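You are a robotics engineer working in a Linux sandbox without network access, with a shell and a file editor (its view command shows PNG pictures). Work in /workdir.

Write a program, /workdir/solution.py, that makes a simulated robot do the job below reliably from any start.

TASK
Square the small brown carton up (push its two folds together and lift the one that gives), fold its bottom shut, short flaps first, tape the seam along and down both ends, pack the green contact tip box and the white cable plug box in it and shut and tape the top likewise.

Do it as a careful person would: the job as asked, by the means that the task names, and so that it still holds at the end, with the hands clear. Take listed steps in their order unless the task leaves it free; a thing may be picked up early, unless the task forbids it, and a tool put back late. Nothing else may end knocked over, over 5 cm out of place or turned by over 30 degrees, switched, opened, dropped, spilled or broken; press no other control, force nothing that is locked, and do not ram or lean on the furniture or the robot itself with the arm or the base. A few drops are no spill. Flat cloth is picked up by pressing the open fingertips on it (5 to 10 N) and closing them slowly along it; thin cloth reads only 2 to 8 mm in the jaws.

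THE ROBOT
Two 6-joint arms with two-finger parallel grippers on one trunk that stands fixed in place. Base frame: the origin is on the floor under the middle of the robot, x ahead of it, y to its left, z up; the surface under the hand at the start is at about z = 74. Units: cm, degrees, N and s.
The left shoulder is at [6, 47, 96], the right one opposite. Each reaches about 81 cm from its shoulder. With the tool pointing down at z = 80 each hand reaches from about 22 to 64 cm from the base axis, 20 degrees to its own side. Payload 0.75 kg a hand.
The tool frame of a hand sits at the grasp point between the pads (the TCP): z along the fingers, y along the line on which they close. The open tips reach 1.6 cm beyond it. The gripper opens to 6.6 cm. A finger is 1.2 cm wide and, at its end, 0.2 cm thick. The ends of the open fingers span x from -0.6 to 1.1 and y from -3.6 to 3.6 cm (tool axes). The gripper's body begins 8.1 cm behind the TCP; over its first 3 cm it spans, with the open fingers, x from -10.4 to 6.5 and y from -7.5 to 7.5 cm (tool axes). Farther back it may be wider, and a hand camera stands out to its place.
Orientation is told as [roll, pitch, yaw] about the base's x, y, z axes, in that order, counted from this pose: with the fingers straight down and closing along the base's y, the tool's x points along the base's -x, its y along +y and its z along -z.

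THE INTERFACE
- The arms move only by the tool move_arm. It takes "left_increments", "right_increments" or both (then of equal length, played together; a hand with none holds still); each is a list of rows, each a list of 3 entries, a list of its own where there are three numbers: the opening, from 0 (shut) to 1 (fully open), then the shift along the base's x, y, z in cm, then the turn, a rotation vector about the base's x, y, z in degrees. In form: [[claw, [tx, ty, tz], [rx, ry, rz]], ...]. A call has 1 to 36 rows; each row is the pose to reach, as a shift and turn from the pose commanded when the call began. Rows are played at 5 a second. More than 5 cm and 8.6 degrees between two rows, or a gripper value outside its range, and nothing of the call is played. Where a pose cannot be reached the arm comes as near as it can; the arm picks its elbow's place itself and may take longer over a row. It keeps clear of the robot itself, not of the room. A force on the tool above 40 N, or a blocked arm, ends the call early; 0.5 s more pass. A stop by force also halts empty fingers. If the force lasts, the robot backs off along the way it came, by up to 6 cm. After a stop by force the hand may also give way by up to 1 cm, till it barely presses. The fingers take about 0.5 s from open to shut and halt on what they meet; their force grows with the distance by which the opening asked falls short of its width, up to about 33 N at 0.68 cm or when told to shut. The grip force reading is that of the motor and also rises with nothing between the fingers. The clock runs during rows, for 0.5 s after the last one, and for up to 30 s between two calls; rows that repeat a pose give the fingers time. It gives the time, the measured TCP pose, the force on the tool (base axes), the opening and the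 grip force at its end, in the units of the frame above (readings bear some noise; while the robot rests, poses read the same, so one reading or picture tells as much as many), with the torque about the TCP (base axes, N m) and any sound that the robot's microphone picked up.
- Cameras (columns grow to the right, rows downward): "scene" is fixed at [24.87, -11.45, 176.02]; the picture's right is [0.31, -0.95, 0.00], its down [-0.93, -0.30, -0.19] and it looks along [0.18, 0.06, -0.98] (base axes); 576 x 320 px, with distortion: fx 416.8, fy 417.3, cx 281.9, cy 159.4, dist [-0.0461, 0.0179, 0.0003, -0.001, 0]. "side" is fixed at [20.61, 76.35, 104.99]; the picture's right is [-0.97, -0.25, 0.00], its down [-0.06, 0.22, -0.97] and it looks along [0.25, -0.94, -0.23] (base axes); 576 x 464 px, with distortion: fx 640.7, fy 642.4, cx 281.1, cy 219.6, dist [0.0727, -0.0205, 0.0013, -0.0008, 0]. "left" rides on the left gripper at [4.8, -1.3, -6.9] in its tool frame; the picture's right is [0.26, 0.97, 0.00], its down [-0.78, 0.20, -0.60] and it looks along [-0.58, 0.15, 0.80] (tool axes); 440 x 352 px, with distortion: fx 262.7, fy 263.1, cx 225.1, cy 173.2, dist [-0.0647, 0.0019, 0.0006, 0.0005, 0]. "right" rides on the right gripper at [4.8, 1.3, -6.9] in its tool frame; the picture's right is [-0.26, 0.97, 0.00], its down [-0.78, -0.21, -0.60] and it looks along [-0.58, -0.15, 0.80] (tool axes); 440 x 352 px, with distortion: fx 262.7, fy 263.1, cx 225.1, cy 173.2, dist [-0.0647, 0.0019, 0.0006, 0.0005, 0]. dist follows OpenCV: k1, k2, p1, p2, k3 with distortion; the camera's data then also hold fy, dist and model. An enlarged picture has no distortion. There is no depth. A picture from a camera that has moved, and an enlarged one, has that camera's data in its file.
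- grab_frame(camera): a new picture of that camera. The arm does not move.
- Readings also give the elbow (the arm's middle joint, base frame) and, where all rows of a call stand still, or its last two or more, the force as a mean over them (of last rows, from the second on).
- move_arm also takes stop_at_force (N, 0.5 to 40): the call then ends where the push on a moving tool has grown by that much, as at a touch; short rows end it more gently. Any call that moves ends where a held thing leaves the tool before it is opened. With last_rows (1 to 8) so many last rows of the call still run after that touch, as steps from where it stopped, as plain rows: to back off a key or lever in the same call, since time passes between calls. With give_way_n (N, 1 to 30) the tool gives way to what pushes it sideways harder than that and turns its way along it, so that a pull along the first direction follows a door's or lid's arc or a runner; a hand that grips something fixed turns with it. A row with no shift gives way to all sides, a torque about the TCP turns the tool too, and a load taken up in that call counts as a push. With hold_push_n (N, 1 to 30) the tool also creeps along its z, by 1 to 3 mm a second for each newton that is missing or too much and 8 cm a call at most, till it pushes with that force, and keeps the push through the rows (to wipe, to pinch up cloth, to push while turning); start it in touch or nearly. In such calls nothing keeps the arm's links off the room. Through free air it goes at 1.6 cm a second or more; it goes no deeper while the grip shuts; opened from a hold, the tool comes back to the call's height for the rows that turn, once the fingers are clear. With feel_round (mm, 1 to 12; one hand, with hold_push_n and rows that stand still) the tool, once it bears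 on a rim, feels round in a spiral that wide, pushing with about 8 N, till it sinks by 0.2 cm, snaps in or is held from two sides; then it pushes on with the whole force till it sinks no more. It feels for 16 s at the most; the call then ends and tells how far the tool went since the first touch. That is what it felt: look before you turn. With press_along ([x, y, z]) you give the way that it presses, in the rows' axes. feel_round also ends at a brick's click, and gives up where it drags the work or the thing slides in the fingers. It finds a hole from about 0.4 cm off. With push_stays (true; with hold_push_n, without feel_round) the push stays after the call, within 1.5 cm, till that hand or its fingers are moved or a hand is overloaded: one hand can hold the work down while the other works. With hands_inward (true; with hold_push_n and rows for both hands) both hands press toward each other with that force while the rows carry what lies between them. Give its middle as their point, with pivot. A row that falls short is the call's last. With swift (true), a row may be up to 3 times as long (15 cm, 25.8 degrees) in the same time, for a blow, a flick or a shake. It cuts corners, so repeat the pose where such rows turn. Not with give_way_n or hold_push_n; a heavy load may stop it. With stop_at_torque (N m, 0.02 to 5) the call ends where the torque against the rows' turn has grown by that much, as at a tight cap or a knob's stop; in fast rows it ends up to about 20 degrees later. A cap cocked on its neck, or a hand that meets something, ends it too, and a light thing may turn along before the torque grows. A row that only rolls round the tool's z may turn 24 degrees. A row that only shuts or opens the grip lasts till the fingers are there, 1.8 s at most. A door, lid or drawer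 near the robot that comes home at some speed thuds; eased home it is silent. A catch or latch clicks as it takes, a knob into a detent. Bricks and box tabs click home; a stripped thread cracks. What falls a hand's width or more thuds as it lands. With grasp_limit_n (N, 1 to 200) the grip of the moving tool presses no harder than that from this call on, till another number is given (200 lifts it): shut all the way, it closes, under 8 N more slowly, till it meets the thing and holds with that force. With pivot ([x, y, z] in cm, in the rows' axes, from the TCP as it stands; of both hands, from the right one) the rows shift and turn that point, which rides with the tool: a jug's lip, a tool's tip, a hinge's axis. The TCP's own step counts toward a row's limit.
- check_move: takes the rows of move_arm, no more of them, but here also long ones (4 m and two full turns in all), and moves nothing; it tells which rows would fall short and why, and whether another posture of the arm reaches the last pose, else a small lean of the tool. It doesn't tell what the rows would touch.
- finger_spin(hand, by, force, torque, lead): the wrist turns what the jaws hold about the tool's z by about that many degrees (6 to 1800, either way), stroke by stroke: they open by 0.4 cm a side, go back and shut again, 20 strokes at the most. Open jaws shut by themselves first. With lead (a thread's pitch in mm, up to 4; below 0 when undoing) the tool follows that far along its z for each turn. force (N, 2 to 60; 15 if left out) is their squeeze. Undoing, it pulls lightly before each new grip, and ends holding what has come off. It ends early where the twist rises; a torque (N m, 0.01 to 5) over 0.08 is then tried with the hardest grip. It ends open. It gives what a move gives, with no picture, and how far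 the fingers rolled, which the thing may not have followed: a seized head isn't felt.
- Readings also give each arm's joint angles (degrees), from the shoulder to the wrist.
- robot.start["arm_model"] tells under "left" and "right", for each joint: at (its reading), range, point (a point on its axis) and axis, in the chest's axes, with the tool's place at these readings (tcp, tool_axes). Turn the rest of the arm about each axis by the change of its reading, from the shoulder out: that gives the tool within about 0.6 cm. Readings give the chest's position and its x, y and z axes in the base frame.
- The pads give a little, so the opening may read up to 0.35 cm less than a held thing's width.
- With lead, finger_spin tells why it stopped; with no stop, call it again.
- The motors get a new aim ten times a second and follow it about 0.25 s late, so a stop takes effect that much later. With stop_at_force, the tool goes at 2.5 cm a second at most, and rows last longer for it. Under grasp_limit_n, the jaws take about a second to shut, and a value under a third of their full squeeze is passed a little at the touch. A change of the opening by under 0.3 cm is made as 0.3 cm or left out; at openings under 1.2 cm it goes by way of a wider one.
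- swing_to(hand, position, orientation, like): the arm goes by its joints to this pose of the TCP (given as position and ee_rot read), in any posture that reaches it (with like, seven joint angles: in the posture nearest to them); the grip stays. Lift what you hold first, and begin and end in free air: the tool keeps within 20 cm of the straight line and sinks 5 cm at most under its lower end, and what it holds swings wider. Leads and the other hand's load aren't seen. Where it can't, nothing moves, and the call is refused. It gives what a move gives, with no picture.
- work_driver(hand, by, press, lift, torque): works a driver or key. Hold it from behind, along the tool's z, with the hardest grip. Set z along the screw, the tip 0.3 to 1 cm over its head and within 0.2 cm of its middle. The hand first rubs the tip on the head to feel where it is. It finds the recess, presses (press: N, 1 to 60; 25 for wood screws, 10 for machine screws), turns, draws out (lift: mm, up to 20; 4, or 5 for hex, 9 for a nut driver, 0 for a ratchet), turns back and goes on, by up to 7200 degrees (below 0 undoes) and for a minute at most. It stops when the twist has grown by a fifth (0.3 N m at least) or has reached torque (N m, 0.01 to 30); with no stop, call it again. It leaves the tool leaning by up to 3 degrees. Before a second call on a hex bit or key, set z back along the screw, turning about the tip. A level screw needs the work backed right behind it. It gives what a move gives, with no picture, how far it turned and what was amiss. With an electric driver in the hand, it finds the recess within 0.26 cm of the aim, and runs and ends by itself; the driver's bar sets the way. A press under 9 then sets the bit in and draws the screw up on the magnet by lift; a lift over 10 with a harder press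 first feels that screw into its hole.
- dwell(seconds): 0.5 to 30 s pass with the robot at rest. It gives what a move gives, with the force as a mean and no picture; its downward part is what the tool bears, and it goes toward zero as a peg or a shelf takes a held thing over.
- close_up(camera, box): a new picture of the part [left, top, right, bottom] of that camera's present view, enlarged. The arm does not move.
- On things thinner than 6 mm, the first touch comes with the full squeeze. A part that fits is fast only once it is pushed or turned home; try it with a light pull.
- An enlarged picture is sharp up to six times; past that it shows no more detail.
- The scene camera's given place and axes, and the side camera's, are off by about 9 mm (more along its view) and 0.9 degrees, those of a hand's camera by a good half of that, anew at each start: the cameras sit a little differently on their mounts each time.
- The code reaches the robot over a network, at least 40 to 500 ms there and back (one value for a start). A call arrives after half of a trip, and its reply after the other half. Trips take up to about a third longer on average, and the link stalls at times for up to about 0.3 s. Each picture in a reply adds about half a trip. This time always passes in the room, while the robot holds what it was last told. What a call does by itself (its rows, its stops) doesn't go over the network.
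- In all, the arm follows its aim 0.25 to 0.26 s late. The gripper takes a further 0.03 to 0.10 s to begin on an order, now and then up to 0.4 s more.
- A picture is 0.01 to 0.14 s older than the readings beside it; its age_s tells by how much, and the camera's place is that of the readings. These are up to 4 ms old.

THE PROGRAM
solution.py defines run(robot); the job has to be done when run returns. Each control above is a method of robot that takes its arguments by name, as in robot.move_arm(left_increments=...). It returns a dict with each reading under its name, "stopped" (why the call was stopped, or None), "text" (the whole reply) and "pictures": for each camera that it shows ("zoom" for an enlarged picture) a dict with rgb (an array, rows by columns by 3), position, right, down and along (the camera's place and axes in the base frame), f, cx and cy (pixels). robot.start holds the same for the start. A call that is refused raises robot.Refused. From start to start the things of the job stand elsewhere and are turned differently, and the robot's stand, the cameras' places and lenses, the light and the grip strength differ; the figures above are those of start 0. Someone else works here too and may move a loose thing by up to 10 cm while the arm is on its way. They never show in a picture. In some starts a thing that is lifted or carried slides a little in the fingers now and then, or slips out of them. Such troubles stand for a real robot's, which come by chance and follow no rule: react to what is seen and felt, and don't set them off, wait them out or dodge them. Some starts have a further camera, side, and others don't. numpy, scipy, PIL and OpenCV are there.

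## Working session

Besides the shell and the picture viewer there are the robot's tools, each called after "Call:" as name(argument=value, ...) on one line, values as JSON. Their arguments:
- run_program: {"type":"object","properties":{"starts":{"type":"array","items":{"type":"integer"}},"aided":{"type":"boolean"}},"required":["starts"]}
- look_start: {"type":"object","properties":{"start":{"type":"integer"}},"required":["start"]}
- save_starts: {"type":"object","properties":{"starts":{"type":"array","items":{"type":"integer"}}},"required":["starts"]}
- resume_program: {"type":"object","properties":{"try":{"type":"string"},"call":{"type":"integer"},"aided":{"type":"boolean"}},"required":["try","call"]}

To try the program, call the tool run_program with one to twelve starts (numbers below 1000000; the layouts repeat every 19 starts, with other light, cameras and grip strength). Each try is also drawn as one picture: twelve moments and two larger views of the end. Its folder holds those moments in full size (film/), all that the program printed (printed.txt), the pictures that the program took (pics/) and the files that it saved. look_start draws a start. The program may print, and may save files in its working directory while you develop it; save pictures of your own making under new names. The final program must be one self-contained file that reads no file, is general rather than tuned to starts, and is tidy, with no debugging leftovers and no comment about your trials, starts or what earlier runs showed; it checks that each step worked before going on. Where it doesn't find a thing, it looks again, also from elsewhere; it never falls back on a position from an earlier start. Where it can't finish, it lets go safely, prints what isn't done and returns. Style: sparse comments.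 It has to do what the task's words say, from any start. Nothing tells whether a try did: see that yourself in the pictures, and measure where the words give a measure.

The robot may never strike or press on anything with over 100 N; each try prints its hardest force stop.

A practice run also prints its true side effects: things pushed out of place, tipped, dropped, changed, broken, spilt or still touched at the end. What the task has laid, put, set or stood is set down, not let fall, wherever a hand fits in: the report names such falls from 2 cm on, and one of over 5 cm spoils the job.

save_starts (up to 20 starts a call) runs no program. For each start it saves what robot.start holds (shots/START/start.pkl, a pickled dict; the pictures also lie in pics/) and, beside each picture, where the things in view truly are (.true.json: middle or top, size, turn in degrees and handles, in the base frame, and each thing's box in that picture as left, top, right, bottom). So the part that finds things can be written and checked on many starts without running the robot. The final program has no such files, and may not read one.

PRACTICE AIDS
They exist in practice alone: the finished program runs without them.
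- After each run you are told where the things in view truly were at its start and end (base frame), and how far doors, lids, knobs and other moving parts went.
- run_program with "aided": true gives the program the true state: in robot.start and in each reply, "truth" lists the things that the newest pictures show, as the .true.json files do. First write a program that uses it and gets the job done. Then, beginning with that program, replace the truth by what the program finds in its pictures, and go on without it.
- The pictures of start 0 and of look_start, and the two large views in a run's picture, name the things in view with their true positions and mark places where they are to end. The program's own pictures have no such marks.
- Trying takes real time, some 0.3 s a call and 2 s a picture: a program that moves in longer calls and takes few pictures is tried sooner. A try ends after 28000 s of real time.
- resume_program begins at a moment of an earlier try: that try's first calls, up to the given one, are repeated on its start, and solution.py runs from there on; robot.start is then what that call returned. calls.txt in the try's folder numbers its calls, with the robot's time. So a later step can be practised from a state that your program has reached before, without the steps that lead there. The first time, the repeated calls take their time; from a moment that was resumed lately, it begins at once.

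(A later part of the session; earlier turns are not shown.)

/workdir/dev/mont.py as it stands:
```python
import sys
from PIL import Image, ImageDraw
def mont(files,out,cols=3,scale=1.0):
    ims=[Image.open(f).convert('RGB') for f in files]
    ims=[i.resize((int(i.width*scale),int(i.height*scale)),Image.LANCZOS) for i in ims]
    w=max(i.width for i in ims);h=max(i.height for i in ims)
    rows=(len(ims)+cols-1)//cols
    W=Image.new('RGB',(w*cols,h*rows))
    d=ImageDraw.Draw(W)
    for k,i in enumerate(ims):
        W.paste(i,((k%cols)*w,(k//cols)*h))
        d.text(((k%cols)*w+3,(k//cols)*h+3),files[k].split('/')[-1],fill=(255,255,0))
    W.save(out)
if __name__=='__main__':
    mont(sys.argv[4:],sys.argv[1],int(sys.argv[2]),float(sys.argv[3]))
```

View /workdir/runs/095_start1/film.png

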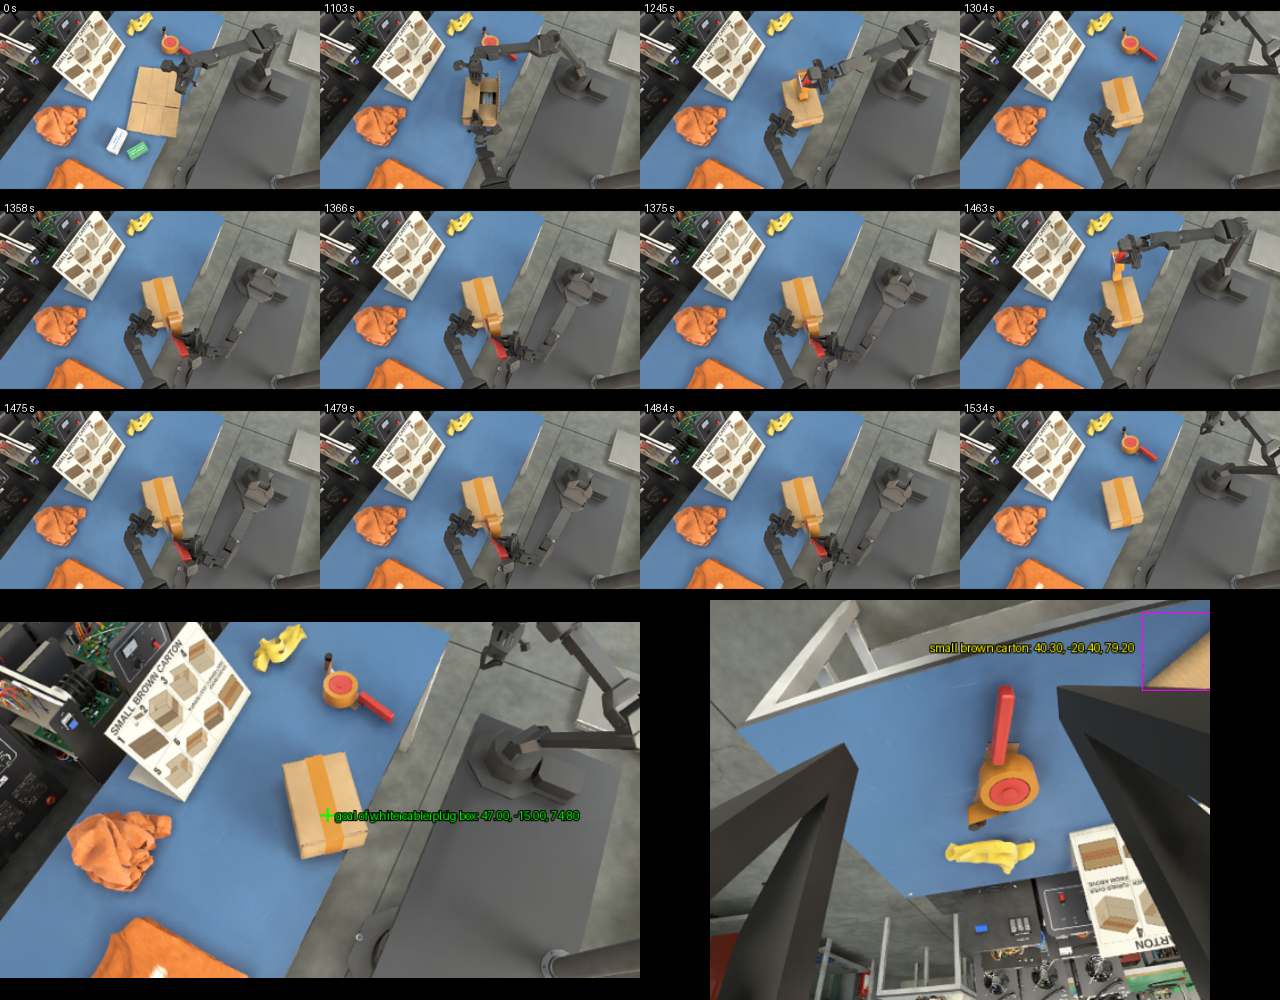

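```bash
cd /workdir; awk '/MARK fold_long_flaps /,/MARK tape /' runs/095_start1/log.txt | cut -c1-150 | grep -v "seen" | head -70; echo; awk '/MARK fold_long_flapsT /,0' runs/095_start1/log.txt | grep -v "seen" | cut -c1-130 | grep -E "RETRY|hold|tilt|\(-1[1-9]|\(-9|>>" | head -60
```

```text
MARK fold_long_flaps 321
  see 322 carto 1 [ 47.  -13.3 -47.8   0.6  90.   90.   91. ] [0.3 0.  0.2]
  see 325 tape  2 [ 60.1 -54.2 -17.8] 
  see 328 tape  1 [ 59.9 -53.8 -16. ] [0.2 0.  0. ]
   331 gun l[-0.18 -0.16 -0.5 ] r[0.16 0.19 0.09] W89.0 backB:90 backT:4 c:[53.2, -7.6, 87.6] y132.0 t90 frontB:90 leftB:90 rightB:90
  tilt 3 8.98
  hold [11.81 -0.43 -0.65] [0.39 0.93 0.18] 0.67
  tilt 6 8.91
   341 (15.5, -4.5) roller [15.7  0.7 -4. ] dev [-1. 13.  0.] e [ 0.2  0.  -0. ] w 2.20 c [ 46.6 -13.3 132. ]
  >> 342 heard: rip
   343 ((13.5, -4.5), 0, 0) roller [13.8  0.5 -3.9] dev [-1. 13.  2.] e [-0.2  0.2  0.2] w 2.20 c [ 46.6 -13.3 132. ]
   345 ((13.5, -2.7), 0, 0) roller [13.8  0.6 -2.1] dev [-1. 13.  3.] e [-0.2  0.2  0.3] w 2.20 c [ 46.6 -13.3 132. ]
   347 ((13.5, -2.7), 0.4, 0) roller [13.7  0.5 -1.2] dev [-1. 13.  3.] e [-0.2  0.3  0.4] w 2.21 c [ 46.6 -13.2 132. ]
  >> 348 heard: rip
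   349 ((13.5, -2.7), 0.4, 0.4) roller [13.8  0.4 -1.4] dev [-0. 13.  3.] e [-0.1  0.   0.2] w 2.21 c [ 46.6 -13.2 132. ]
   351 ((13.5, -0.9), 0.4, 0.4) roller [13.1  0.9  1.3] dev [-0. 13.  3.] e [-0.4  0.6  1.1] w 2.21 c [ 46.6 -13.2 132. ]
  >> 352 heard: rip
   353 ((13.5, -0.9), 0.4, 0.8) roller [12.9  0.8  1.4] dev [-1. 13.  3.] e [-0.5  0.6  1.1] w 2.21 c [ 46.6 -13.2 132. ]
   355 (11.2, 2.5) roller [11.4  0.5  2.9] dev [-1. 13.  1.] e [-0.   0.   0.1] w 2.20 c [ 46.6 -13.2 132. ]
   357 ((11, 1.6), 0, 0) roller [10.6  0.1  1.9] dev [-1. 12.  1.] e [-0.3  0.4 -0. ] w 2.20 c [ 46.7 -13.2 132. ]
   359 ((11, 1.6), 0, 0.4) roller [10.7  0.1  1.9] dev [-1. 12.  2.] e [-0.3  0.3  0.3] w 2.20 c [ 46.7 -13.2 132. ]
   361 ((11, 1.6), 0, 0.8) roller [10.7  0.2  1.9] dev [-1. 12.  1.] e [-0.2  0.3  0.6] w 2.20 c [ 46.7 -13.2 132. ]
   363 ((11, 1.6), 0, 1.2) roller [10.7  0.1  1.9] dev [-1. 11.  1.] e [-0.2  0.2  1. ] w 2.20 c [ 46.7 -13.2 132. ]
   365 ((11, 1.6), 0, 1.6) roller [10.8  0.3  1.9] dev [-0. 11.  2.] e [-0.3  0.2  1.4] w 2.20 c [ 46.7 -13.2 132. ]
  >> 366 heard: rip
   367 ((9, 1.6), 0, 0.8) roller [ 8.9 -0.3  1.9] dev [-0. 12.  1.] e [-0.3 -0.1  0.7] w 2.20 c [ 46.7 -13.2 132. ]
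  >> 368 heard: rip
   369 ((7, 1.6), 0, 0.8) roller [ 7.9 -0.4  1.9] dev [-1. 11.  3.] e [-0.  -0.1  0.4] w 2.21 c [ 46.7 -13.2 132. ]
   371 ((5, 1.6), 0, 0.8) roller [ 6.2 -0.6  1.8] dev [-1. 10.  3.] e [-0.  -0.1  0.4] w 2.23 c [ 46.7 -13.2 132. ]
  >> 372 heard: rip
   373 ((5, 1.6), 0.4, 0.8) roller [ 5.8 -0.5  1.8] dev [-1. 10.  4.] e [ 0.  -0.2  0.3] w 2.25 c [ 46.7 -13.2 132. ]
  >> 374 heard: rip
   375 ((3, 1.6), 0.4, 0.8) roller [ 3.9 -0.8  1.8] dev [-1.  9.  4.] e [ 0.1 -0.1  0.3] w 2.27 c [ 46.7 -13.2 132. ]
   379 anchor F l[ 7. -5. 32.] r[-1. -3.  6.] l[ 0.24 -0.25 -0.43] r[ 0.11 -0.02  0.23] W89.0 backB:90 backT:3 c:[53.3, -7.5, 87.6] y132.0 t90 frontB:
   381 ((1, 1.6), 0, 0) roller [ 2.7 -1.2  1.7] dev [-2.  9.  5.] e [ 0.2  0.1 -0.6] w 2.27 c [ 46.7 -13.2 132. ]
   383 ((1, 1.6), 0, 0.4) roller [ 2.6 -1.3  1.7] dev [-2.  7.  5.] e [ 0.2  0.4 -0.3] w 2.30 c [ 46.7 -13.2 132. ]
   385 ((1, 1.6), 0, 0.8) roller [ 2.6 -1.3  1.7] dev [-3.  7.  6.] e [0.  0.4 0.1] w 2.30 c [ 46.7 -13.2 132. ]
   387 ((1, 1.6), 0, 1.2) roller [ 2.8 -1.2  1.8] dev [-3.  7.  7.] e [-0.1  0.5  0.4] w 2.32 c [ 46.7 -13.2 132. ]
   389 ((1, 1.6), 0, 1.6) roller [ 2.6 -1.3  1.7] dev [-3.  6.  7.] e [-0.1  0.6  0.7] w 2.36 c [ 46.7 -13.2 132. ]
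   391 ((-1, 1.6), 0, 0.8) roller [ 1.5 -1.8  1.8] dev [-3.  7.  8.] e [ 0.   0.1 -0.1] w 2.38 c [ 46.6 -13.2 132. ]
   393 ((-1, 1.6), 0.4, 0.8) roller [ 0.5 -1.7  1.7] dev [-3.  7.  8.] e [-0.   0.2 -0.2] w 2.38 c [ 46.6 -13.2 132. ]
   395 ((-1, 1.6), 0.4, 1.2) roller [ 0.5 -1.6  1.8] dev [-3.  6.  9.] e [-0.1  0.4  0.1] w 2.39 c [ 46.7 -13.2 132. ]
   397 ((-1, 1.6), 0.4, 1.6) roller [ 0.6 -1.6  1.7] dev [-3.  6.  9.] e [-0.   0.4  0.5] w 2.39 c [ 46.7 -13.1 132. ]
  >> 398 heard: snap
  RETRY the tape does not take tape>lay_tape>roll
  see 408 tape  2 [ 60.1 -53.9 -17.5] 
  see 411 tape  1 [ 59.9 -53.5 -15.8] [ 0.3 -0.1  0.2]
   416 gun l[ 0.18 -0.2  -0.42] r[ 0.49 -0.46  0.51] W89.0 backB:90 backT:2 c:[53.4, -7.4, 87.6] y132.0 t90 frontB:90 leftB:90 rightB:90
  tilt 3 8.98
  hold [14.06  0.43 -0.16] [0.42 0.92 0.18] 0.75
  tilt 6 5.89
   425 (15.5, -4.5) roller [15.4 -0.3 -3.9] dev [-1. 13.  1.] e [-0.1 -0.1  0.1] w 2.18 c [ 46.8 -13.1 132. ]
   427 (13.5, -0.9) roller [16.2 -0.5 -0.5] dev [-1. 13.  1.] e [-0.  -0.4  0.1] w 2.18 c [ 46.8 -13.1 132. ]
   429 (11.2, 2.5) roller [11.  -0.3  3.2] dev [-2. 13.  1.] e [ 0.  -0.   0.2] w 2.18 c [ 46.8 -13.1 132. ]
  >> 430 heard: rip
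   431 ((11, 1.6), 0, 0) roller [10.4 -0.6  1.9] dev [-1. 12.  1.] e [-0.3  0.2 -0.2] w 2.18 c [ 46.9 -12.9 132. ]
   433 (3, 1.6) roller [ 3.5 -0.8  4.7] dev [-1. 12.  0.] e [-0.2 -0.2  0.2] w 2.18 c [ 46.9 -12.9 132. ]
  >> 434 heard: snap, rip
   435 ((1, 1.6), 0, 0) roller [ 0.4 -0.9  1.9] dev [-1. 13.  1.] e [-0.4  0.1 -0.2] w 2.18 c [ 47.  -12.9 132. ]
   437 ((-1, 1.6), 0, 0) roller [-1.4 -1.   1.9] dev [-1. 12.  0.] e [-0.2  0.1 -0.2] w 2.18 c [ 47.  -12.9 132. ]
  >> 438 heard: rip
   439 ((-1, 1.6), 0.4, 0) roller [-2.2 -0.9  1.9] dev [-1. 12.  0.] e [-0.1  0.1 -0.3] w 2.18 c [ 47.  -12.9 132. ]
  >> 440 heard: rip
   441 ((-3, 1.6), 0.4, 0) roller [-3.9 -0.8  1.9] dev [-1. 12.  1.] e [ 0.   0.1 -0.2] w 2.18 c [ 47.  -12.9 132. ]
  >> 442 heard: rip
   443 ((-5, 1.6), 0.4, 0) roller [-6.  -0.9  1.9] dev [-1. 12.  1.] e [-0.1  0.1 -0.3] w 2.18 c [ 47.  -12.9 132. ]
   445 ((-7, 1.6), 0.4, 0) roller [-8.  -0.8  1.8] dev [-1. 12.  1.] e [-0.1  0.2 -0.5] w 2.20 c [ 47.  -12.9 132. ]
  >> 446 heard: rip
   447 ((-7, 1.6), 0.4, 0.4) roller [-7.9 -0.8  1.9] dev [-1. 12.  3.] e [-0.3  0.3 -0.4] w 2.20 c [ 47.  -12.9 132. ]
   449 ((-9, 1.6), 0.4, 0.4) roller [-9.9 -0.9  1.9] dev [-1. 12.  3.] e [-0.3  0.2 -0.5] w 2.21 c [ 47.  -12.9 132. ]

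  tilt 3 21.13
  hold [ 9.8  -0.16 -0.45] [0.33 0.98 0.21] 0.62
  tilt 3 19.97
  >> 769 heard: rip
  >> 771 heard: rip
  >> 777 heard: rip
  >> 781 heard: rip
  >> 785 heard: rip
  >> 787 heard: rip
  >> 789 heard: rip
  >> 791 heard: rip
  >> 799 heard: rip
  >> 803 heard: rip
  >> 805 heard: rip
  >> 807 heard: rip
   818 ((-9, 1.6), 0.4, 0.8) roller [-9.8 -1.7  1.2] dev [-1.  8.  6.] e [-0.5 -0.2 -1.1] w 2.32 c [ 47.  -14.9 129. ]
   820 ((-9, 1.6), 0.4, 1.2) roller [-9.8 -1.6  1.3] dev [-1.  8.  7.] e [-0.5 -0.  -1. ] w 2.32 c [ 47.  -14.9 129. ]
   822 ((-9, 1.6), 0.4, 1.6) roller [-9.8 -1.6  1.2] dev [-1.  7.  7.] e [-0.6 -0.  -0.7] w 2.34 c [ 47.  -14.9 129. ]
  >> 823 heard: snap
  RETRY the tape does not take tape>lay_tape>roll
  tilt 3 21.13
  hold [ 5.86  0.14 -0.35] [0.38 0.98 0.22] 0.73
  tilt 3 20.37
  >> 862 heard: rip
  >> 864 heard: rip
   865 ((-9, 1.6), 0, 0) roller [-10.4  -0.4   1.3] dev [-0.  3.  1.] e [-0.5  0.4 -0.8] w 2.18 c [ 47.  -14.9 129. ]
   867 ((-11, 1.6), 0, 0) roller [-12.2  -0.5   1.2] dev [-1.  4.  1.] e [-0.5  0.2 -0.9] w 2.18 c [ 47.  -14.9 129. ]
   869 ((-11, 1.6), 0.4, 0) roller [-13.9  -0.9  -0.3] dev [-0.  4.  0.] e [-0.9  0.3 -1.8] w 2.18 c [ 47.  -14.9 129. ]
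   871 ((-11, 1.6), 0.4, 0.4) roller [-14.   -0.8  -0.4] dev [-1.  3.  0.] e [-0.8  0.4 -1.6] w 2.18 c [ 47.  -14.9 129. ]
   873 ((-11, 1.6), 0.4, 0.8) roller [-14.4  -0.8  -1.1] dev [-1.  3. -0.] e [-0.8  0.4 -1.6] w 2.18 c [ 47.  -14.9 129. ]
   875 ((-11, 1.6), 0.4, 1.2) roller [-14.4  -0.8  -1.4] dev [-0.  3. -0.] e [-0.8  0.4 -1.7] w 2.18 c [ 47.  -14.9 129. ]
   877 ((-11, 1.6), 0.4, 1.6) roller [-14.6  -0.7  -1.8] dev [-1.  3.  0.] e [-0.9  0.5 -1.6] w 2.18 c [ 47.  -14.9 129. ]
   879 (-14.2, -0.6) roller [-15.7  -0.2  -0.3] dev [-1.  4.  0.] e [-0.3  0.   0.4] w 2.18 c [ 47.  -14.9 129. ]
  >> 880 heard: rip
   881 ((-13.5, -0.6), 0, 0) roller [-14.1  -0.5  -1.4] dev [-1.  3. -1.] e [ 0.4 -0.5 -0.9] w 2.18 c [ 47.  -14.9 129. ]
   883 ((-13.5, -2.3), 0, 0) roller [-14.   -0.2  -2.5] dev [-0.  3. -1.] e [ 0.6 -0.5 -0.2] w 2.18 c [ 47.  -14.9 129. ]
   885 ((-13.5, -2.3), 0.4, 0) roller [-14.   -0.2  -3.3] dev [-0.  3. -1.] e [ 0.6 -0.5 -0.4] w 2.18 c [ 47.  -14.9 129. ]
   887 ((-13.5, -2.3), 0.4, 0.4) roller [-13.9  -0.4  -4.1] dev [-1.  4. -2.] e [ 0.4 -0.4 -0.9] w 2.20 c [ 47.  -14.9 129. ]
   889 ((-13.5, -2.3), 0.4, 0.8) roller [-13.9  -0.5  -4.6] dev [-1.  4. -3.] e [ 0.3 -0.4 -1.1] w 2.23 c [ 47.  -14.9 129. ]
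   891 ((-13.5, -2.3), 0.4, 1.2) roller [-13.9  -0.5  -4.9] dev [-1.  4. -5.] e [ 0.2 -0.3 -1.1] w 2.27 c [ 47.  -14.9 129. ]
   893 ((-13.5, -2.3), 0.4, 1.6) roller [-14.   -0.6  -5.3] dev [-1.  3. -6.] e [ 0.1 -0.4 -1. ] w 2.30 c [ 47.  -14.9 129. ]
   895 ((-13.5, -4.1), 0.4, 0.8) roller [-14.1  -0.2  -6.1] dev [-1.  4. -6.] e [ 0.6 -0.7 -0.3] w 2.30 c [ 47.  -14.9 129. ]
   897 ((-13.5, -4.1), 0.4, 1.2) roller [-14.   -0.6  -7. ] dev [-1.  4. -6.] e [ 0.3 -0.6 -1. ] w 2.30 c [ 47.  -14.9 129. ]
   899 ((-13.5, -4.1), 0.4, 1.6) roller [-13.9  -0.7  -7.2] dev [-1.  3. -6.] e [ 0.  -0.3 -1.2] w 2.30 c [ 47.  -14.9 129. ]
  >> 900 heard: snap
  RETRY the tape does not take tape>lay_tape>roll
  tilt 3 21.13
  hold [13.7 -0.2 -0.3] [0.33 0.9  0.19] 0.69
  tilt 3 15.96
   938 (-9, 1.6) roller [-9.6  0.1  5. ] dev [-0. 14.  0.] e [-0.3 -0.1  0.7] w 2.20 c [ 47.  -14.9 129. ]
  >> 939 heard: rip
   940 ((-11, 1.6), 0, 0) roller [-13.2  -0.4   0.7] dev [-1. 14.  0.] e [-0.9  0.4 -0.9] w 2.20 c [ 47.  -14.9 129. ]
   942 (-14.2, -0.6) roller [-15.5   0.1  -0.1] dev [-1. 14. -0.] e [-0.3 -0.1  0.4] w 2.20 c [ 47.  -14.9 129. ]
   944 (-13.5, -0.6) roller [-17.2  -0.1   0.6] dev [-1. 14.  1.] e [-0.3 -0.1  0.7] w 2.20 c [ 47.  -14.9 129. ]
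   946 ((-13.5, -2.3), 0, 0) roller [-13.8  -0.   -3. ] dev [-1. 14. -1.] e [ 0.5 -0.5 -1. ] w 2.20 c [ 47.  -14.9 129. ]
   948 ((-13.5, -2.3), 0, 0.4) roller [-13.9  -0.1  -3.2] dev [-1. 14. -2.] e [ 0.3 -0.4 -0.8] w 2.21 c [ 47.  -14.9 129. ]
   950 ((-13.5, -2.3), 0, 0.8) roller [-13.9   0.   -3.4] dev [-1. 14. -3.] e [ 0.2 -0.3 -0.7] w 2.21 c [ 47.  -14.9 129. ]
  >> 951 heard: rip
   952 ((-13.5, -2.3), 0, 1.2) roller [-13.9  -0.   -4. ] dev [-1. 14. -4.] e [ 0.2 -0.2 -0.8] w 2.25 c [ 47.  -14.9 129. ]
   954 ((-13.5, -4.1), 0, 1.2) roller [-13.9   0.3  -5.2] dev [-1. 14. -5.] e [ 0.3 -0.3 -0.1] w 2.27 c [ 47.  -14.9 129. ]
```

```bash
cd /workdir; echo S3; awk '/MARK fold_long_flaps /,0' runs/095_start3/log.txt | cut -c1-130 | grep -v "gun l" | head -24; echo S4; awk '/MARK fold_long_flaps /,0' runs/095_start4/log.txt | cut -c1-170 | grep -v "heard: rip$"| head -40; echo S11;  awk '/MARK clear_boxes /,0' runs/095_start11/log.txt | cut -c1-170 | tail -22
```

```text
S3
MARK fold_long_flaps 330
  see 331 carto 1 [ 47.7 -12.9 -48.4  -0.   90.   90.   91. ] [ 0.1  0.5 -0.4]
  see 334 tape  2 [ 58.8 -59.6 -15.3] 
  see 337 tape  1 [ 58.8 -59.4 -12.4] [0.5 0.1 0.6]
  tilt 6 14.50
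  hold [17.07  0.13  1.34] [0.94 1.   0.39] 0.29
  hold [ 8.36 -0.3  -1.71] [0.77 0.97 0.35] 0.56
  hold [ 9.   -0.81 -0.96] [0.89 0.9  0.28] 0.86
  RETRY the tape gun does not sit well in the hand tape>lay_tape>bring_gun
  see 359 tape  2 [ 59.8 -60.  -15.7] 
  see 362 tape  1 [ 59.8 -59.8 -12.7] [0.3 0.1 0.3]
  tilt 6 14.50
  hold [13.8  -0.3  -0.48] [0.76 0.97 0.25] 0.88
  hold [14.13 -0.24 -0.26] [0.79 0.94 0.24] 0.62
  hold [14.61 -1.08 -0.01] [1.   0.83 0.26] 0.88
  RETRY the tape gun does not sit well in the hand tape>lay_tape>bring_gun
  see 387 tape  2 [ 59.1 -60.1 -16.4] 
  see 390 tape  1 [ 59.1 -60.  -13.5] [0.4 0.1 0.5]
  tilt 6 14.50
  hold [10.22 -0.3  -0.99] [0.73 0.98 0.26] 0.56
  hold [ 9.73 -0.37 -1.3 ] [0.84 0.97 0.39] 0.62
  hold [11.1  -0.42 -0.53] [0.9  0.89 0.27] 0.88
  RETRY the tape gun does not sit well in the hand tape>lay_tape>bring_gun
  see 414 tape  2 [ 59.9 -60.  -15.5] 
S4
MARK fold_long_flaps 304
  see 305 carto 1 [ 38.6 -15.7 -47.3   1.   90.   90.   90.4] [-0.5 -0.3 -0.3]
  see 308 tape  2 [ 55.7 -68.4  -2.7] 
  see 310 tape  1 [ 56.  -68.6  -1.6] [-0.9 -0.9 -0.6]
   313 gun l[-0.23 -0.26 -0.21] r[ 0.05  0.08 -0.19] W89.0 backB:90 c:[32.7, -21.2, 87.6] y-47.0 t90 frontB:90 frontT:3 leftB:90 rightB:90
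  tilt 3 14.73
  hold [10.83 -0.04 -0.53] [0.21 0.99 0.18] 0.75
  tilt 3 17.61
   322 (15.5, -4.5) roller [15.5  0.3 -3.9] dev [-1. 12.  1.] e [-0.  -0.   0.1] w 2.18 c [ 39.2 -15.4 -47. ]
   324 ((13.5, -4.5), 0, 0) roller [13.7  0.4 -3.8] dev [-1. 12.  3.] e [-0.2  0.1  0.2] w 2.21 c [ 39.2 -15.4 -47. ]
   326 ((13.5, -2.7), 0, 0) roller [13.8  0.3 -2. ] dev [-1. 12.  4.] e [-0.3  0.2  0.2] w 2.21 c [ 39.2 -15.4 -47. ]
   328 ((13.5, -2.7), 0.4, 0) roller [13.8  0.3 -1.3] dev [-0. 12.  4.] e [-0.4  0.3  0.1] w 2.23 c [ 39.2 -15.4 -47. ]
   330 ((13.5, -0.9), 0.4, 0) roller [13.4  0.3  0.8] dev [-1. 12.  4.] e [-0.5  0.3  0.5] w 2.23 c [ 39.2 -15.4 -47. ]
   332 ((13.5, -0.9), 0.4, 0.4) roller [12.9  0.7  1.2] dev [-1. 12.  4.] e [-0.5  0.4  0.8] w 2.23 c [ 39.2 -15.4 -47. ]
   334 ((13.5, -0.9), 0.4, 0.8) roller [13.   0.4  1.2] dev [-1. 12.  5.] e [-0.6  0.2  0.8] w 2.23 c [ 39.2 -15.4 -47. ]
   336 (11.2, 2.5) roller [10.7  0.3  3.1] dev [-1. 12.  2.] e [-0.1 -0.1  0.2] w 2.18 c [ 39.2 -15.4 -47. ]
   338 ((11, 1.6), 0, 0) roller [10.1 -0.2  1.9] dev [-1. 11.  2.] e [-0.4  0.3 -0.2] w 2.18 c [ 39.2 -15.4 -47. ]
   340 ((11, 1.6), 0, 0.4) roller [10.  -0.2  1.7] dev [-1. 10.  1.] e [-0.4  0.2  0.1] w 2.18 c [ 39.2 -15.4 -47. ]
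   342 ((11, 1.6), 0, 0.8) roller [10.1 -0.3  1.8] dev [-2. 10.  2.] e [-0.3  0.1  0.5] w 2.18 c [ 39.2 -15.4 -47. ]
   344 ((11, 1.6), 0, 1.2) roller [10.  -0.2  1.8] dev [-1.  9.  2.] e [-0.4  0.2  0.8] w 2.18 c [ 39.2 -15.5 -47. ]
   346 ((11, 1.6), 0, 1.6) roller [ 9.9 -0.3  1.8] dev [-2.  9.  2.] e [-0.4  0.1  1.2] w 2.18 c [ 39.2 -15.5 -47. ]
   348 ((9, 1.6), 0, 0.8) roller [ 8.2 -0.8  1.8] dev [-1.  9.  2.] e [-0.5 -0.2  0.4] w 2.18 c [ 39.  -15.6 -47. ]
   350 ((7, 1.6), 0, 0.8) roller [ 6.1 -0.7  1.7] dev [-1.  9.  2.] e [-0.4 -0.1  0.5] w 2.18 c [ 39.  -15.6 -47. ]
   352 ((5, 1.6), 0, 0.8) roller [ 5.5 -0.8  1.7] dev [-2.  8.  4.] e [-0.   0.1  0.1] w 2.23 c [ 39.1 -15.6 -47. ]
   354 ((3, 1.6), 0, 0.8) roller [ 4.6 -0.7  1.7] dev [-1.  8.  8.] e [ 0.1  0.  -0.2] w 2.35 c [ 39.1 -15.6 -47. ]
   356 ((3, 1.6), 0.4, 0.8) roller [ 3.9 -0.8  1.8] dev [-2.  8.  8.] e [ 0.1  0.  -0.1] w 2.35 c [ 39.1 -15.6 -47. ]
   358 ((3, 1.6), 0.4, 1.2) roller [ 3.9 -0.6  1.8] dev [-1.  7.  9.] e [0.  0.2 0.2] w 2.35 c [ 39.1 -15.6 -47. ]
   360 ((3, 1.6), 0.4, 1.6) roller [ 3.9 -0.7  1.8] dev [-2.  7.  9.] e [0.  0.4 0.5] w 2.38 c [ 39.1 -15.6 -47. ]
  >> 363 heard: snap | stopped in row 24 (left hand): the force on the tool passed its limit at 40 N (the readings are from after the stop) (hand on the other arm); the c
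  RETRY the arm was stopped: stopped in row 24 (left hand): the force on the tool passed its limit at 40 N (the readings are from after the stop) (hand on the other arm);
  see 376 tape  2 [ 57.5 -69.7  -7.6] 
  see 379 tape  1 [ 58.1 -69.8  -6.3] [-0.7 -0.9 -0.3]
   382 gun l[-0.04 -0.28  0.55] r[ 0.02 -0.02 -0.29] W88.9 backB:90 c:[39.5, -13.9, 87.6] y-51.0 t90 frontB:90 leftB:90 rightB:90
  tilt 3 14.73
  hold [10.1  -0.07 -0.17] [0.21 0.99 0.18] 0.64
  tilt 3 16.25
   391 (15.5, -4.5) roller [16.3 -8.6 -4.1] dev [-0. 11.  1.] e [ 0.  -0.1  0.1] w 2.18 c [ 46.3  -8.6 -51. ]
   393 (13.5, -0.9) roller [16.9 -8.6 -1.3] dev [-1. 11.  1.] e [-0.  -0.3  0.2] w 2.14 c [ 46.3  -8.6 -51. ]
   395 (11.2, 2.5) roller [11.8 -8.9  2.4] dev [-1. 11.  2.] e [-0.1 -0.1  0.1] w 2.18 c [ 46.3  -8.6 -51. ]
   397 ((11, 1.6), 0, 0) roller [11.5 -9.   1.7] dev [-1. 11.  2.] e [-0.3  0.1  0.3] w 2.18 c [ 46.4  -8.5 -51. ]
S11
  see 192 flat  2 [ 43.6 -16.  -91.   82. ] [-0.   0.3  0. ]
  see 196 flat  3 [ 43.6 -16.  -91.   82.1] [-0.   0.3  0. ]
   201 87  F l[-5. 12. 14.] r[-2.  1. 14.] l[ 0.14 -0.21  0.31] r[ 0.09  0.86 -0.21] W100.1 c:[43.6, -16.3, 74.2] y-91.0 t0
   203 90  F l[-8. 15. 14.] r[-6. -7. 19.] l[ 0.17 -0.22  0.25] r[ 0.17  0.26 -0.18] W100.3 c:[43.6, -16.3, 74.2] y-91.0 t0
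   205 92  F l[-11.  17.  15.] r[ -9. -10.  21.] l[ 0.23 -0.24  0.28] r[ 0.15 -0.2  -0.26] W100.7 c:[43.7, -16.3, 74.2] y-91.0 t0
   207 95  F l[-10.  18.  15.] r[ -6. -12.  20.] l[ 0.23 -0.24  0.28] r[ 0.27 -0.37 -0.12] W100.8 c:[43.7, -16.3, 74.2] y-91.0 t0
   209 97  F l[-10.  20.  14.] r[ -6. -14.  22.] l[ 0.19 -0.24  0.29] r[ 0.36 -0.45 -0.11] W100.8 c:[43.7, -16.3, 74.2] y-91.0 t0
   211 gap F l[-10.  17.  14.] r[ 2. -9. 32.] l[ 0.3  -0.2   0.25] r[ 0.32 -0.32 -0.18] W100.9 c:[43.7, -16.4, 74.2] y-91.0 t0
   214 over F l[ 5. -3. -4.] r[-2.  3. 13.] l[-0.42  0.03 -0.77] r[-0.13  0.61 -0.71] W114.0 c:[43.2, -16.8, 74.2] y-91.0 t0
   216 over F l[ 4. -2. -4.] r[-5. -2.  2.] l[-0.43  0.13 -0.82] r[-0.41 -0.08 -1.74] W131.1 c:[43.1, -17.9, 74.2] y-92.0 t0
   218 over F l[ 3. -2. -4.] r[-6. -6. 11.] l[-0.43  0.1  -0.72] r[ 0.05 -0.37 -0.76] W135.0 c:[43.5, -16.9, 74.2] y-91.0 t0
   220 over F l[ 4. -2. -4.] r[ -9. -12.  28.] l[-0.43  0.1  -0.72] r[ 0.58 -0.27  0.85] W135.0 c:[44.1, -15.6, 74.2] y-91.0 t0
   223 free l[-0.35  0.18 -0.74] r[-0.06 -0.24 -0.21] W89.8 c:[43.7, -16.2, 74.2] y-92.0 t0
  see 225 flat  2 [ 43.6 -15.9 -91.3  89.6] [-0.1  0.3  0.7]
MARK square_up 226
  see 232 flat  2 [ 43.6 -16.  -91.4  89.8] [-0.1  0.2  0.6]
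   237 pinched 0.0 l[-0.36  0.02 -0.25] r[-0.22  0.26 -0.38] W89.9 backB:4 c:[47.2, -15.9, 74.2] y-89.0 t0
   239 carried 0.0 l[-0.39  0.04 -0.22] r[-0.19  0.35  0.17] W89.9 backB:4 c:[47.2, -15.9, 74.2] y-89.0 t0
  see 246 carto 1 [ 42.4 -15.9 -89.    1.1   0.    3.5   2.6] [-13.5  -0.2   0. ]
MARK stand_up 247
  see 250 carto 2 [ 42.4 -15.7 -88.9   0.2  -7.7   8.6   4.4] [-13.5   0.1   0.1]
FAILED missed the flap @ brace>pinch
```

```bash
cd /workdir; for s in 2 13 1 7; do echo S$s; awk '/MARK clear_boxes /,/MARK square_up/' runs/095_start$s/log.txt | cut -c1-150 | grep -A8 -E "^  see.*flat" | tail -16 | head -11; done; ls runs/095_start5/pics; python3 dev/mont.py m1.png 3 0.8 runs/095_start5/pics/00[1-3]*png
```

```text
S2
   116 2  F l[-8. 15.  2.] r[-2. -9. -4.] l[-0.09 -0.38 -0.04] r[0.07 0.52 0.13] W2.0 c:[45.5, -12.4, 74.3] y-90.0 t1
   118 2  F l[-7. 16.  1.] r[ -4. -11.   0.] l[ 0.21 -0.14  0.  ] r[0.17 0.24 0.28] W2.0 c:[45.7, -12.2, 74.4] y-91.0 t1
   120 8  F l[-6. 14.  2.] r[ -0. -10.  -4.] l[ 0.27 -0.06 -0.05] r[0.1  0.29 0.17] W2.0 c:[45.6, -12.1, 74.8] y-90.0 t3
   122 18  F l[-5. 14.  3.] r[ -1. -12.  -2.] l[ 0.27 -0.06 -0.05] r[ 0.04 -0.05  0.11] W2.0 c:[45.6, -12.0, 75.7] y-91.0 t7
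   124 32  F l[-3. 11.  5.] r[-1. -8. -2.] l[ 0.31 -0.1   0.  ] r[0.11 0.46 0.19] W33.6 c:[45.6, -12.2, 74.2] y-90.0 t0
   126 55  F l[ 9. -2.  2.] r[-5. -6.  0.] l[0.24 0.14 0.04] r[-0.14  0.59  0.05] W56.5 c:[45.5, -12.0, 74.4] y-91.0 t1
   128 74  F l[0. 5. 5.] r[-4. -8.  5.] l[0.17 0.33 0.05] r[-0.07  0.37  0.02] W74.6 c:[45.4, -11.8, 74.5] y-91.0 t2
   131 free l[-0.03  0.25 -0.12] r[-0.02  0.06  0.13] W17.3 c:[45.4, -12.0, 74.2] y-90.0 t0
  see 133 flat  2 [ 45.  -11.9 -90.6  17.4] [-0.4  0.1 -0.6]
  see 137 flat  3 [ 45.  -12.  -90.6  16.9] [-0.4  0.  -0.6]
   142 22  F l[-5. 11.  8.] r[-0. -1. -4.] l[-0.11 -0.68  0.04] r[-0.88  1.18 -0.52] W24.8 c:[45.3, -11.3, 74.2] y-91.0 t0
S13
   109 2  F l[-5. 14. 10.] r[-0. -8. -4.] l[-0.35 -0.14  0.13] r[-0.09  0.69 -0.01] W2.0 c:[44.9, -12.4, 74.2] y-88.0 t0
   111 2  F l[-5. 14. 10.] r[ -4. -12.   1.] l[-0.29 -0.12  0.07] r[0.07 0.09 0.15] W2.0 c:[45.1, -12.4, 74.3] y-88.0 t0
   113 8  F l[-6. 14.  9.] r[  1. -11.  -4.] l[-0.21 -0.05  0.07] r[-0.01  0.04 -0.09] W2.0 c:[45.0, -12.3, 74.7] y-88.0 t3
   115 18  F l[-5. 15. 10.] r[ -0. -14.  -3.] l[-0.05  0.02  0.11] r[-0.07 -0.3  -0.01] W2.0 c:[45.0, -12.2, 75.6] y-88.0 t7
   117 32  F l[-4. 14. 11.] r[ -1. -10.  -1.] l[-0.1   0.02  0.01] r[-0.06  0.12  0.07] W32.4 c:[45.0, -12.4, 74.2] y-88.0 t0
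   119 55  F l[5. 2. 8.] r[-2. -6.  2.] l[-0.09  0.12  0.14] r[-0.02  0.18  0.18] W56.1 c:[45.0, -12.2, 74.4] y-88.0 t1
   121 74  F l[ 0.  9. 12.] r[-3. -9.  8.] l[0.11 0.38 0.26] r[ 0.03 -0.06  0.16] W74.2 c:[45.1, -12.0, 74.5] y-89.0 t2
   124 free l[-0.23  0.18 -0.61] r[-0.12 -0.13  0.18] W16.5 c:[44.9, -12.1, 74.2] y-88.0 t0
  see 126 flat  2 [ 44.8 -12.1 -88.6  16.2] [-0.1 -0.  -0.6]
  see 130 flat  3 [ 44.8 -12.1 -88.6  15.2] [-0.1 -0.  -0.6]
   135 20  F l[-6. 12.  7.] r[ 5. -1. -3.] l[ 0.02 -0.46  0.04] r[-0.86  1.3  -0.53] W24.2 c:[44.8, -11.4, 74.2] y-89.0 t0
S1
   141 gap F l[ 1.  3. 12.] r[ 8.  1. 33.] l[0.14 0.25 0.1 ] r[-0.01  0.51 -0.39] W96.8 c:[47.9, -6.0, 74.5] y-87.0 t2
   144 over F l[ 4. -1. -3.] r[-5.  0. 19.] l[-0.09  0.22 -0.23] r[-0.1   0.58 -0.28] W104.9 c:[47.9, -5.9, 74.2] y-87.0 t0
  >> 145 stopped in row 4 (right hand): the held thing left the tool; the commanded pose is now the measured one
--
  see 156 flat  2 [ 48.6  -6.7 -87.5  83.7] [ 0.3 -0.1  0.5]
  see 162 flat  3 [ 48.6  -6.7 -87.4  83.8] [ 0.3 -0.1  0.6]
   167 89  F l[-12.  15.  19.] r[-1.  1. 16.] l[0.08 0.09 0.16] r[-0.03  0.56 -0.45] W96.5 c:[48.3, -6.6, 74.2] y-88.0 t0
   169 91  F l[-11.  14.  18.] r[ 1.  0. 18.] l[0.1  0.07 0.11] r[-0.01  0.5  -0.52] W98.2 c:[48.3, -6.6, 74.2] y-88.0 t0
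   171 93  F l[-11.  15.  17.] r[ 1.  1. 17.] l[0.07 0.06 0.13] r[-0.01  0.6  -0.62] W100.5 c:[48.3, -6.7, 74.2] y-88.0 t0
   173 95  F l[-11.  16.  17.] r[-4. -6. 19.] l[0.13 0.02 0.19] r[ 0.03  0.18 -0.58] W100.7 c:[48.3, -6.7, 74.2] y-88.0 t0
   175 97  F l[-12.  16.  16.] r[ -9. -13.  22.] l[0.19 0.05 0.17] r[ 0.09 -0.23 -0.48] W101.0 c:[48.3, -6.7, 74.2] y-88.0 t0
S7
   105 55  F l[4. 8. 5.] r[ -4. -10.   3.] l[0.26 0.55 0.01] r[ 0.08  0.31 -0.29] W54.2 c:[44.1, -3.7, 74.3] y-87.0 t1
   107 74  F l[ 0. 12. 11.] r[ -3. -10.   9.] l[0.25 0.59 0.16] r[ 0.14 -0.   -0.06] W72.7 c:[44.0, -3.7, 74.5] y-87.0 t1
   110 free l[-0.17  0.44 -0.  ] r[ 0.09  0.02 -0.21] W16.9 c:[43.9, -3.7, 74.2] y-86.0 t0
  see 112 flat  2 [ 43.9  -3.8 -86.1  17. ] [-0.  -0.1 -0.1]
  see 116 flat  3 [ 43.9  -3.8 -86.2  16.5] [-0.  -0.1 -0.2]
   123 22  F l[-10.  16.  15.] r[ 1. -0. -4.] l[-0.41 -0.03 -0.03] r[-0.66  1.3  -0.36] W24.9 c:[43.9, -2.6, 74.2] y-86.0 t0
   125 40  F l[ 5. -3.  3.] r[-2. -1. -4.] l[-0.29 -0.51 -0.05] r[-0.83  0.87 -0.5 ] W40.0 c:[43.9, -3.2, 74.6] y-87.0 t2
   127 59  F l[ 2. -3.  3.] r[-1. -8. -1.] l[-0.28 -0.21 -0.  ] r[-0.37 -0.08 -0.65] W53.7 c:[44.0, -2.9, 75.0] y-87.0 t2
   129 78  F l[-7. 12. 17.] r[ -6. -14.   7.] l[-0.16  0.11  0.11] r[ 0.3  -0.63 -0.94] W70.4 c:[44.1, -2.6, 74.7] y-86.0 t2
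   131 97  F l[-6.  8. 17.] r[-4. -6. 23.] l[-0.12  0.2   0.11] r[-0.19  0.58 -0.3 ] W99.5 c:[44.1, -2.6, 74.5] y-86.0 t2
   133 gap F l[-4.  8. 16.] r[ 3.  1. 30.] l[-0.14  0.18  0.06] r[-0.18  0.64 -0.23] W99.5 c:[44.1, -2.6, 74.5] y-86.0 t2
000_left.json
000_left.png
000_right.json
000_right.png
000_scene.json
000_scene.png
000_side.json
000_side.png
005_scene.json
005_scene.png
006_zoom.json
006_zoom.png
007_zoom.json
007_zoom.png
009_right.json
009_right.png
012_right.json
012_right.png
013_zoom.json
013_zoom.png
014_zoom.json
014_zoom.png
017_right.json
017_right.png
020_right.json
020_right.png
021_zoom.json
021_zoom.png
022_zoom.json
022_zoom.pngTraceback (most recent call last):
  File "/workdir/dev/mont.py", line 15, in <module>
    mont(sys.argv[4:],sys.argv[1],int(sys.argv[2]),float(sys.argv[3]))
    ~~~~^^^^^^^^^^^^^^^^^^^^^^^^^^^^^^^^^^^^^^^^^^^^^^^^^^^^^^^^^^^^^^
  File "/workdir/dev/mont.py", line 4, in mont
    ims=[Image.open(f).convert('RGB') for f in files]
         ~~~~~~~~~~^^^
    fp = builtins.open(filename, "rb")
FileNotFoundError: [Errno 2] No such file or directory: 'runs/095_start5/pics/00[1-3]*png'
```

```bash
cd /workdir; python3 dev/mont.py m1.png 3 0.9 runs/095_start5/pics/{005_scene,007_zoom,009_right}.png $(ls runs/095_start2/pics/*scene.png | tail -1) $(ls runs/095_start11/pics/*scene.png | tail -4 | head -1) $(ls runs/095_start11/pics/*scene.png | tail -2 | head -1); ls runs/095_start2/film; cat dev/env.py | head -40
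```

```text
00_0s.png
01_10s.png
02_47s.png
03_72s.png
04_98s.png
05_124s.png
06_156s.png
07_201s.png
08_253s.png
09_261s.png
10_294s.png
11_303s.png
import glob,json,pickle,re,sys
exec(''.join(open(_f).read() for _f in sorted(glob.glob('/workdir/src/[a-z]_*.py'))))
from PIL import Image
np.set_printoptions(precision=2, suppress=True, linewidth=200)
def load(f):
    p=json.load(open(f.replace('.png','.json')))
    p={k:(np.array(v) if isinstance(v,list) else v) for k,v in p.items()}
    p['rgb']=np.array(Image.open(f).convert('RGB')); return p
def tr(i):
    T={}
    for f in glob.glob(f'/workdir/shots/{i%19}/pics/000_*.true.json'):
        t=json.load(open(f)); t=t if isinstance(t,list) else t['things']
        for x in t: T[x['name']]=x
    return T
def draw(view,solids,col=(255,255,0),im=None):
    im=view.rgb.copy() if im is None else im
    for c in solids: cv2.polylines(im,[cv2.convexHull((view.project(c)*16).astype(np.int32))],True,col,1,cv2.LINE_AA,4)
    return im
def sheet(ims,cols,f='/workdir/m1.png',s=1):
    ims=[cv2.resize(i,None,fx=s,fy=s,interpolation=cv2.INTER_AREA) for i in ims]
    h=max(i.shape[0] for i in ims); w=max(i.shape[1] for i in ims); W=np.zeros((h*((len(ims)+cols-1)//cols),w*cols,3),np.uint8)
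    for k,i in enumerate(ims): W[k//cols*h:k//cols*h+i.shape[0],k%cols*w:k%cols*w+i.shape[1]]=i
    cv2.imwrite(f,W[...,::-1])
S0=pickle.load(open('/workdir/shots/0/start.pkl','rb')); HL,HR=Hand('left',S0),Hand('right',S0)
def flat(T):
    "front wall centre and yaw of the flat carton from truth"
    n='small brown carton'
    if n in T: return vec(*T[n]['centre'][:2],T[n]['yaw'])
    ax=[T[k]['axis'] for k in (n+' back bottom flap',) if k in T]+[[-T[k]['axis'][1],T[k]['axis'][0]] for k in (n+' back wall',) if k in T]
    yaw=bearing(np.mean([a[:2] for a in ax],0)); return vec(*(vec(*T[n+' back wall']['centre'])-17*heading(yaw))[:2],yaw)
```

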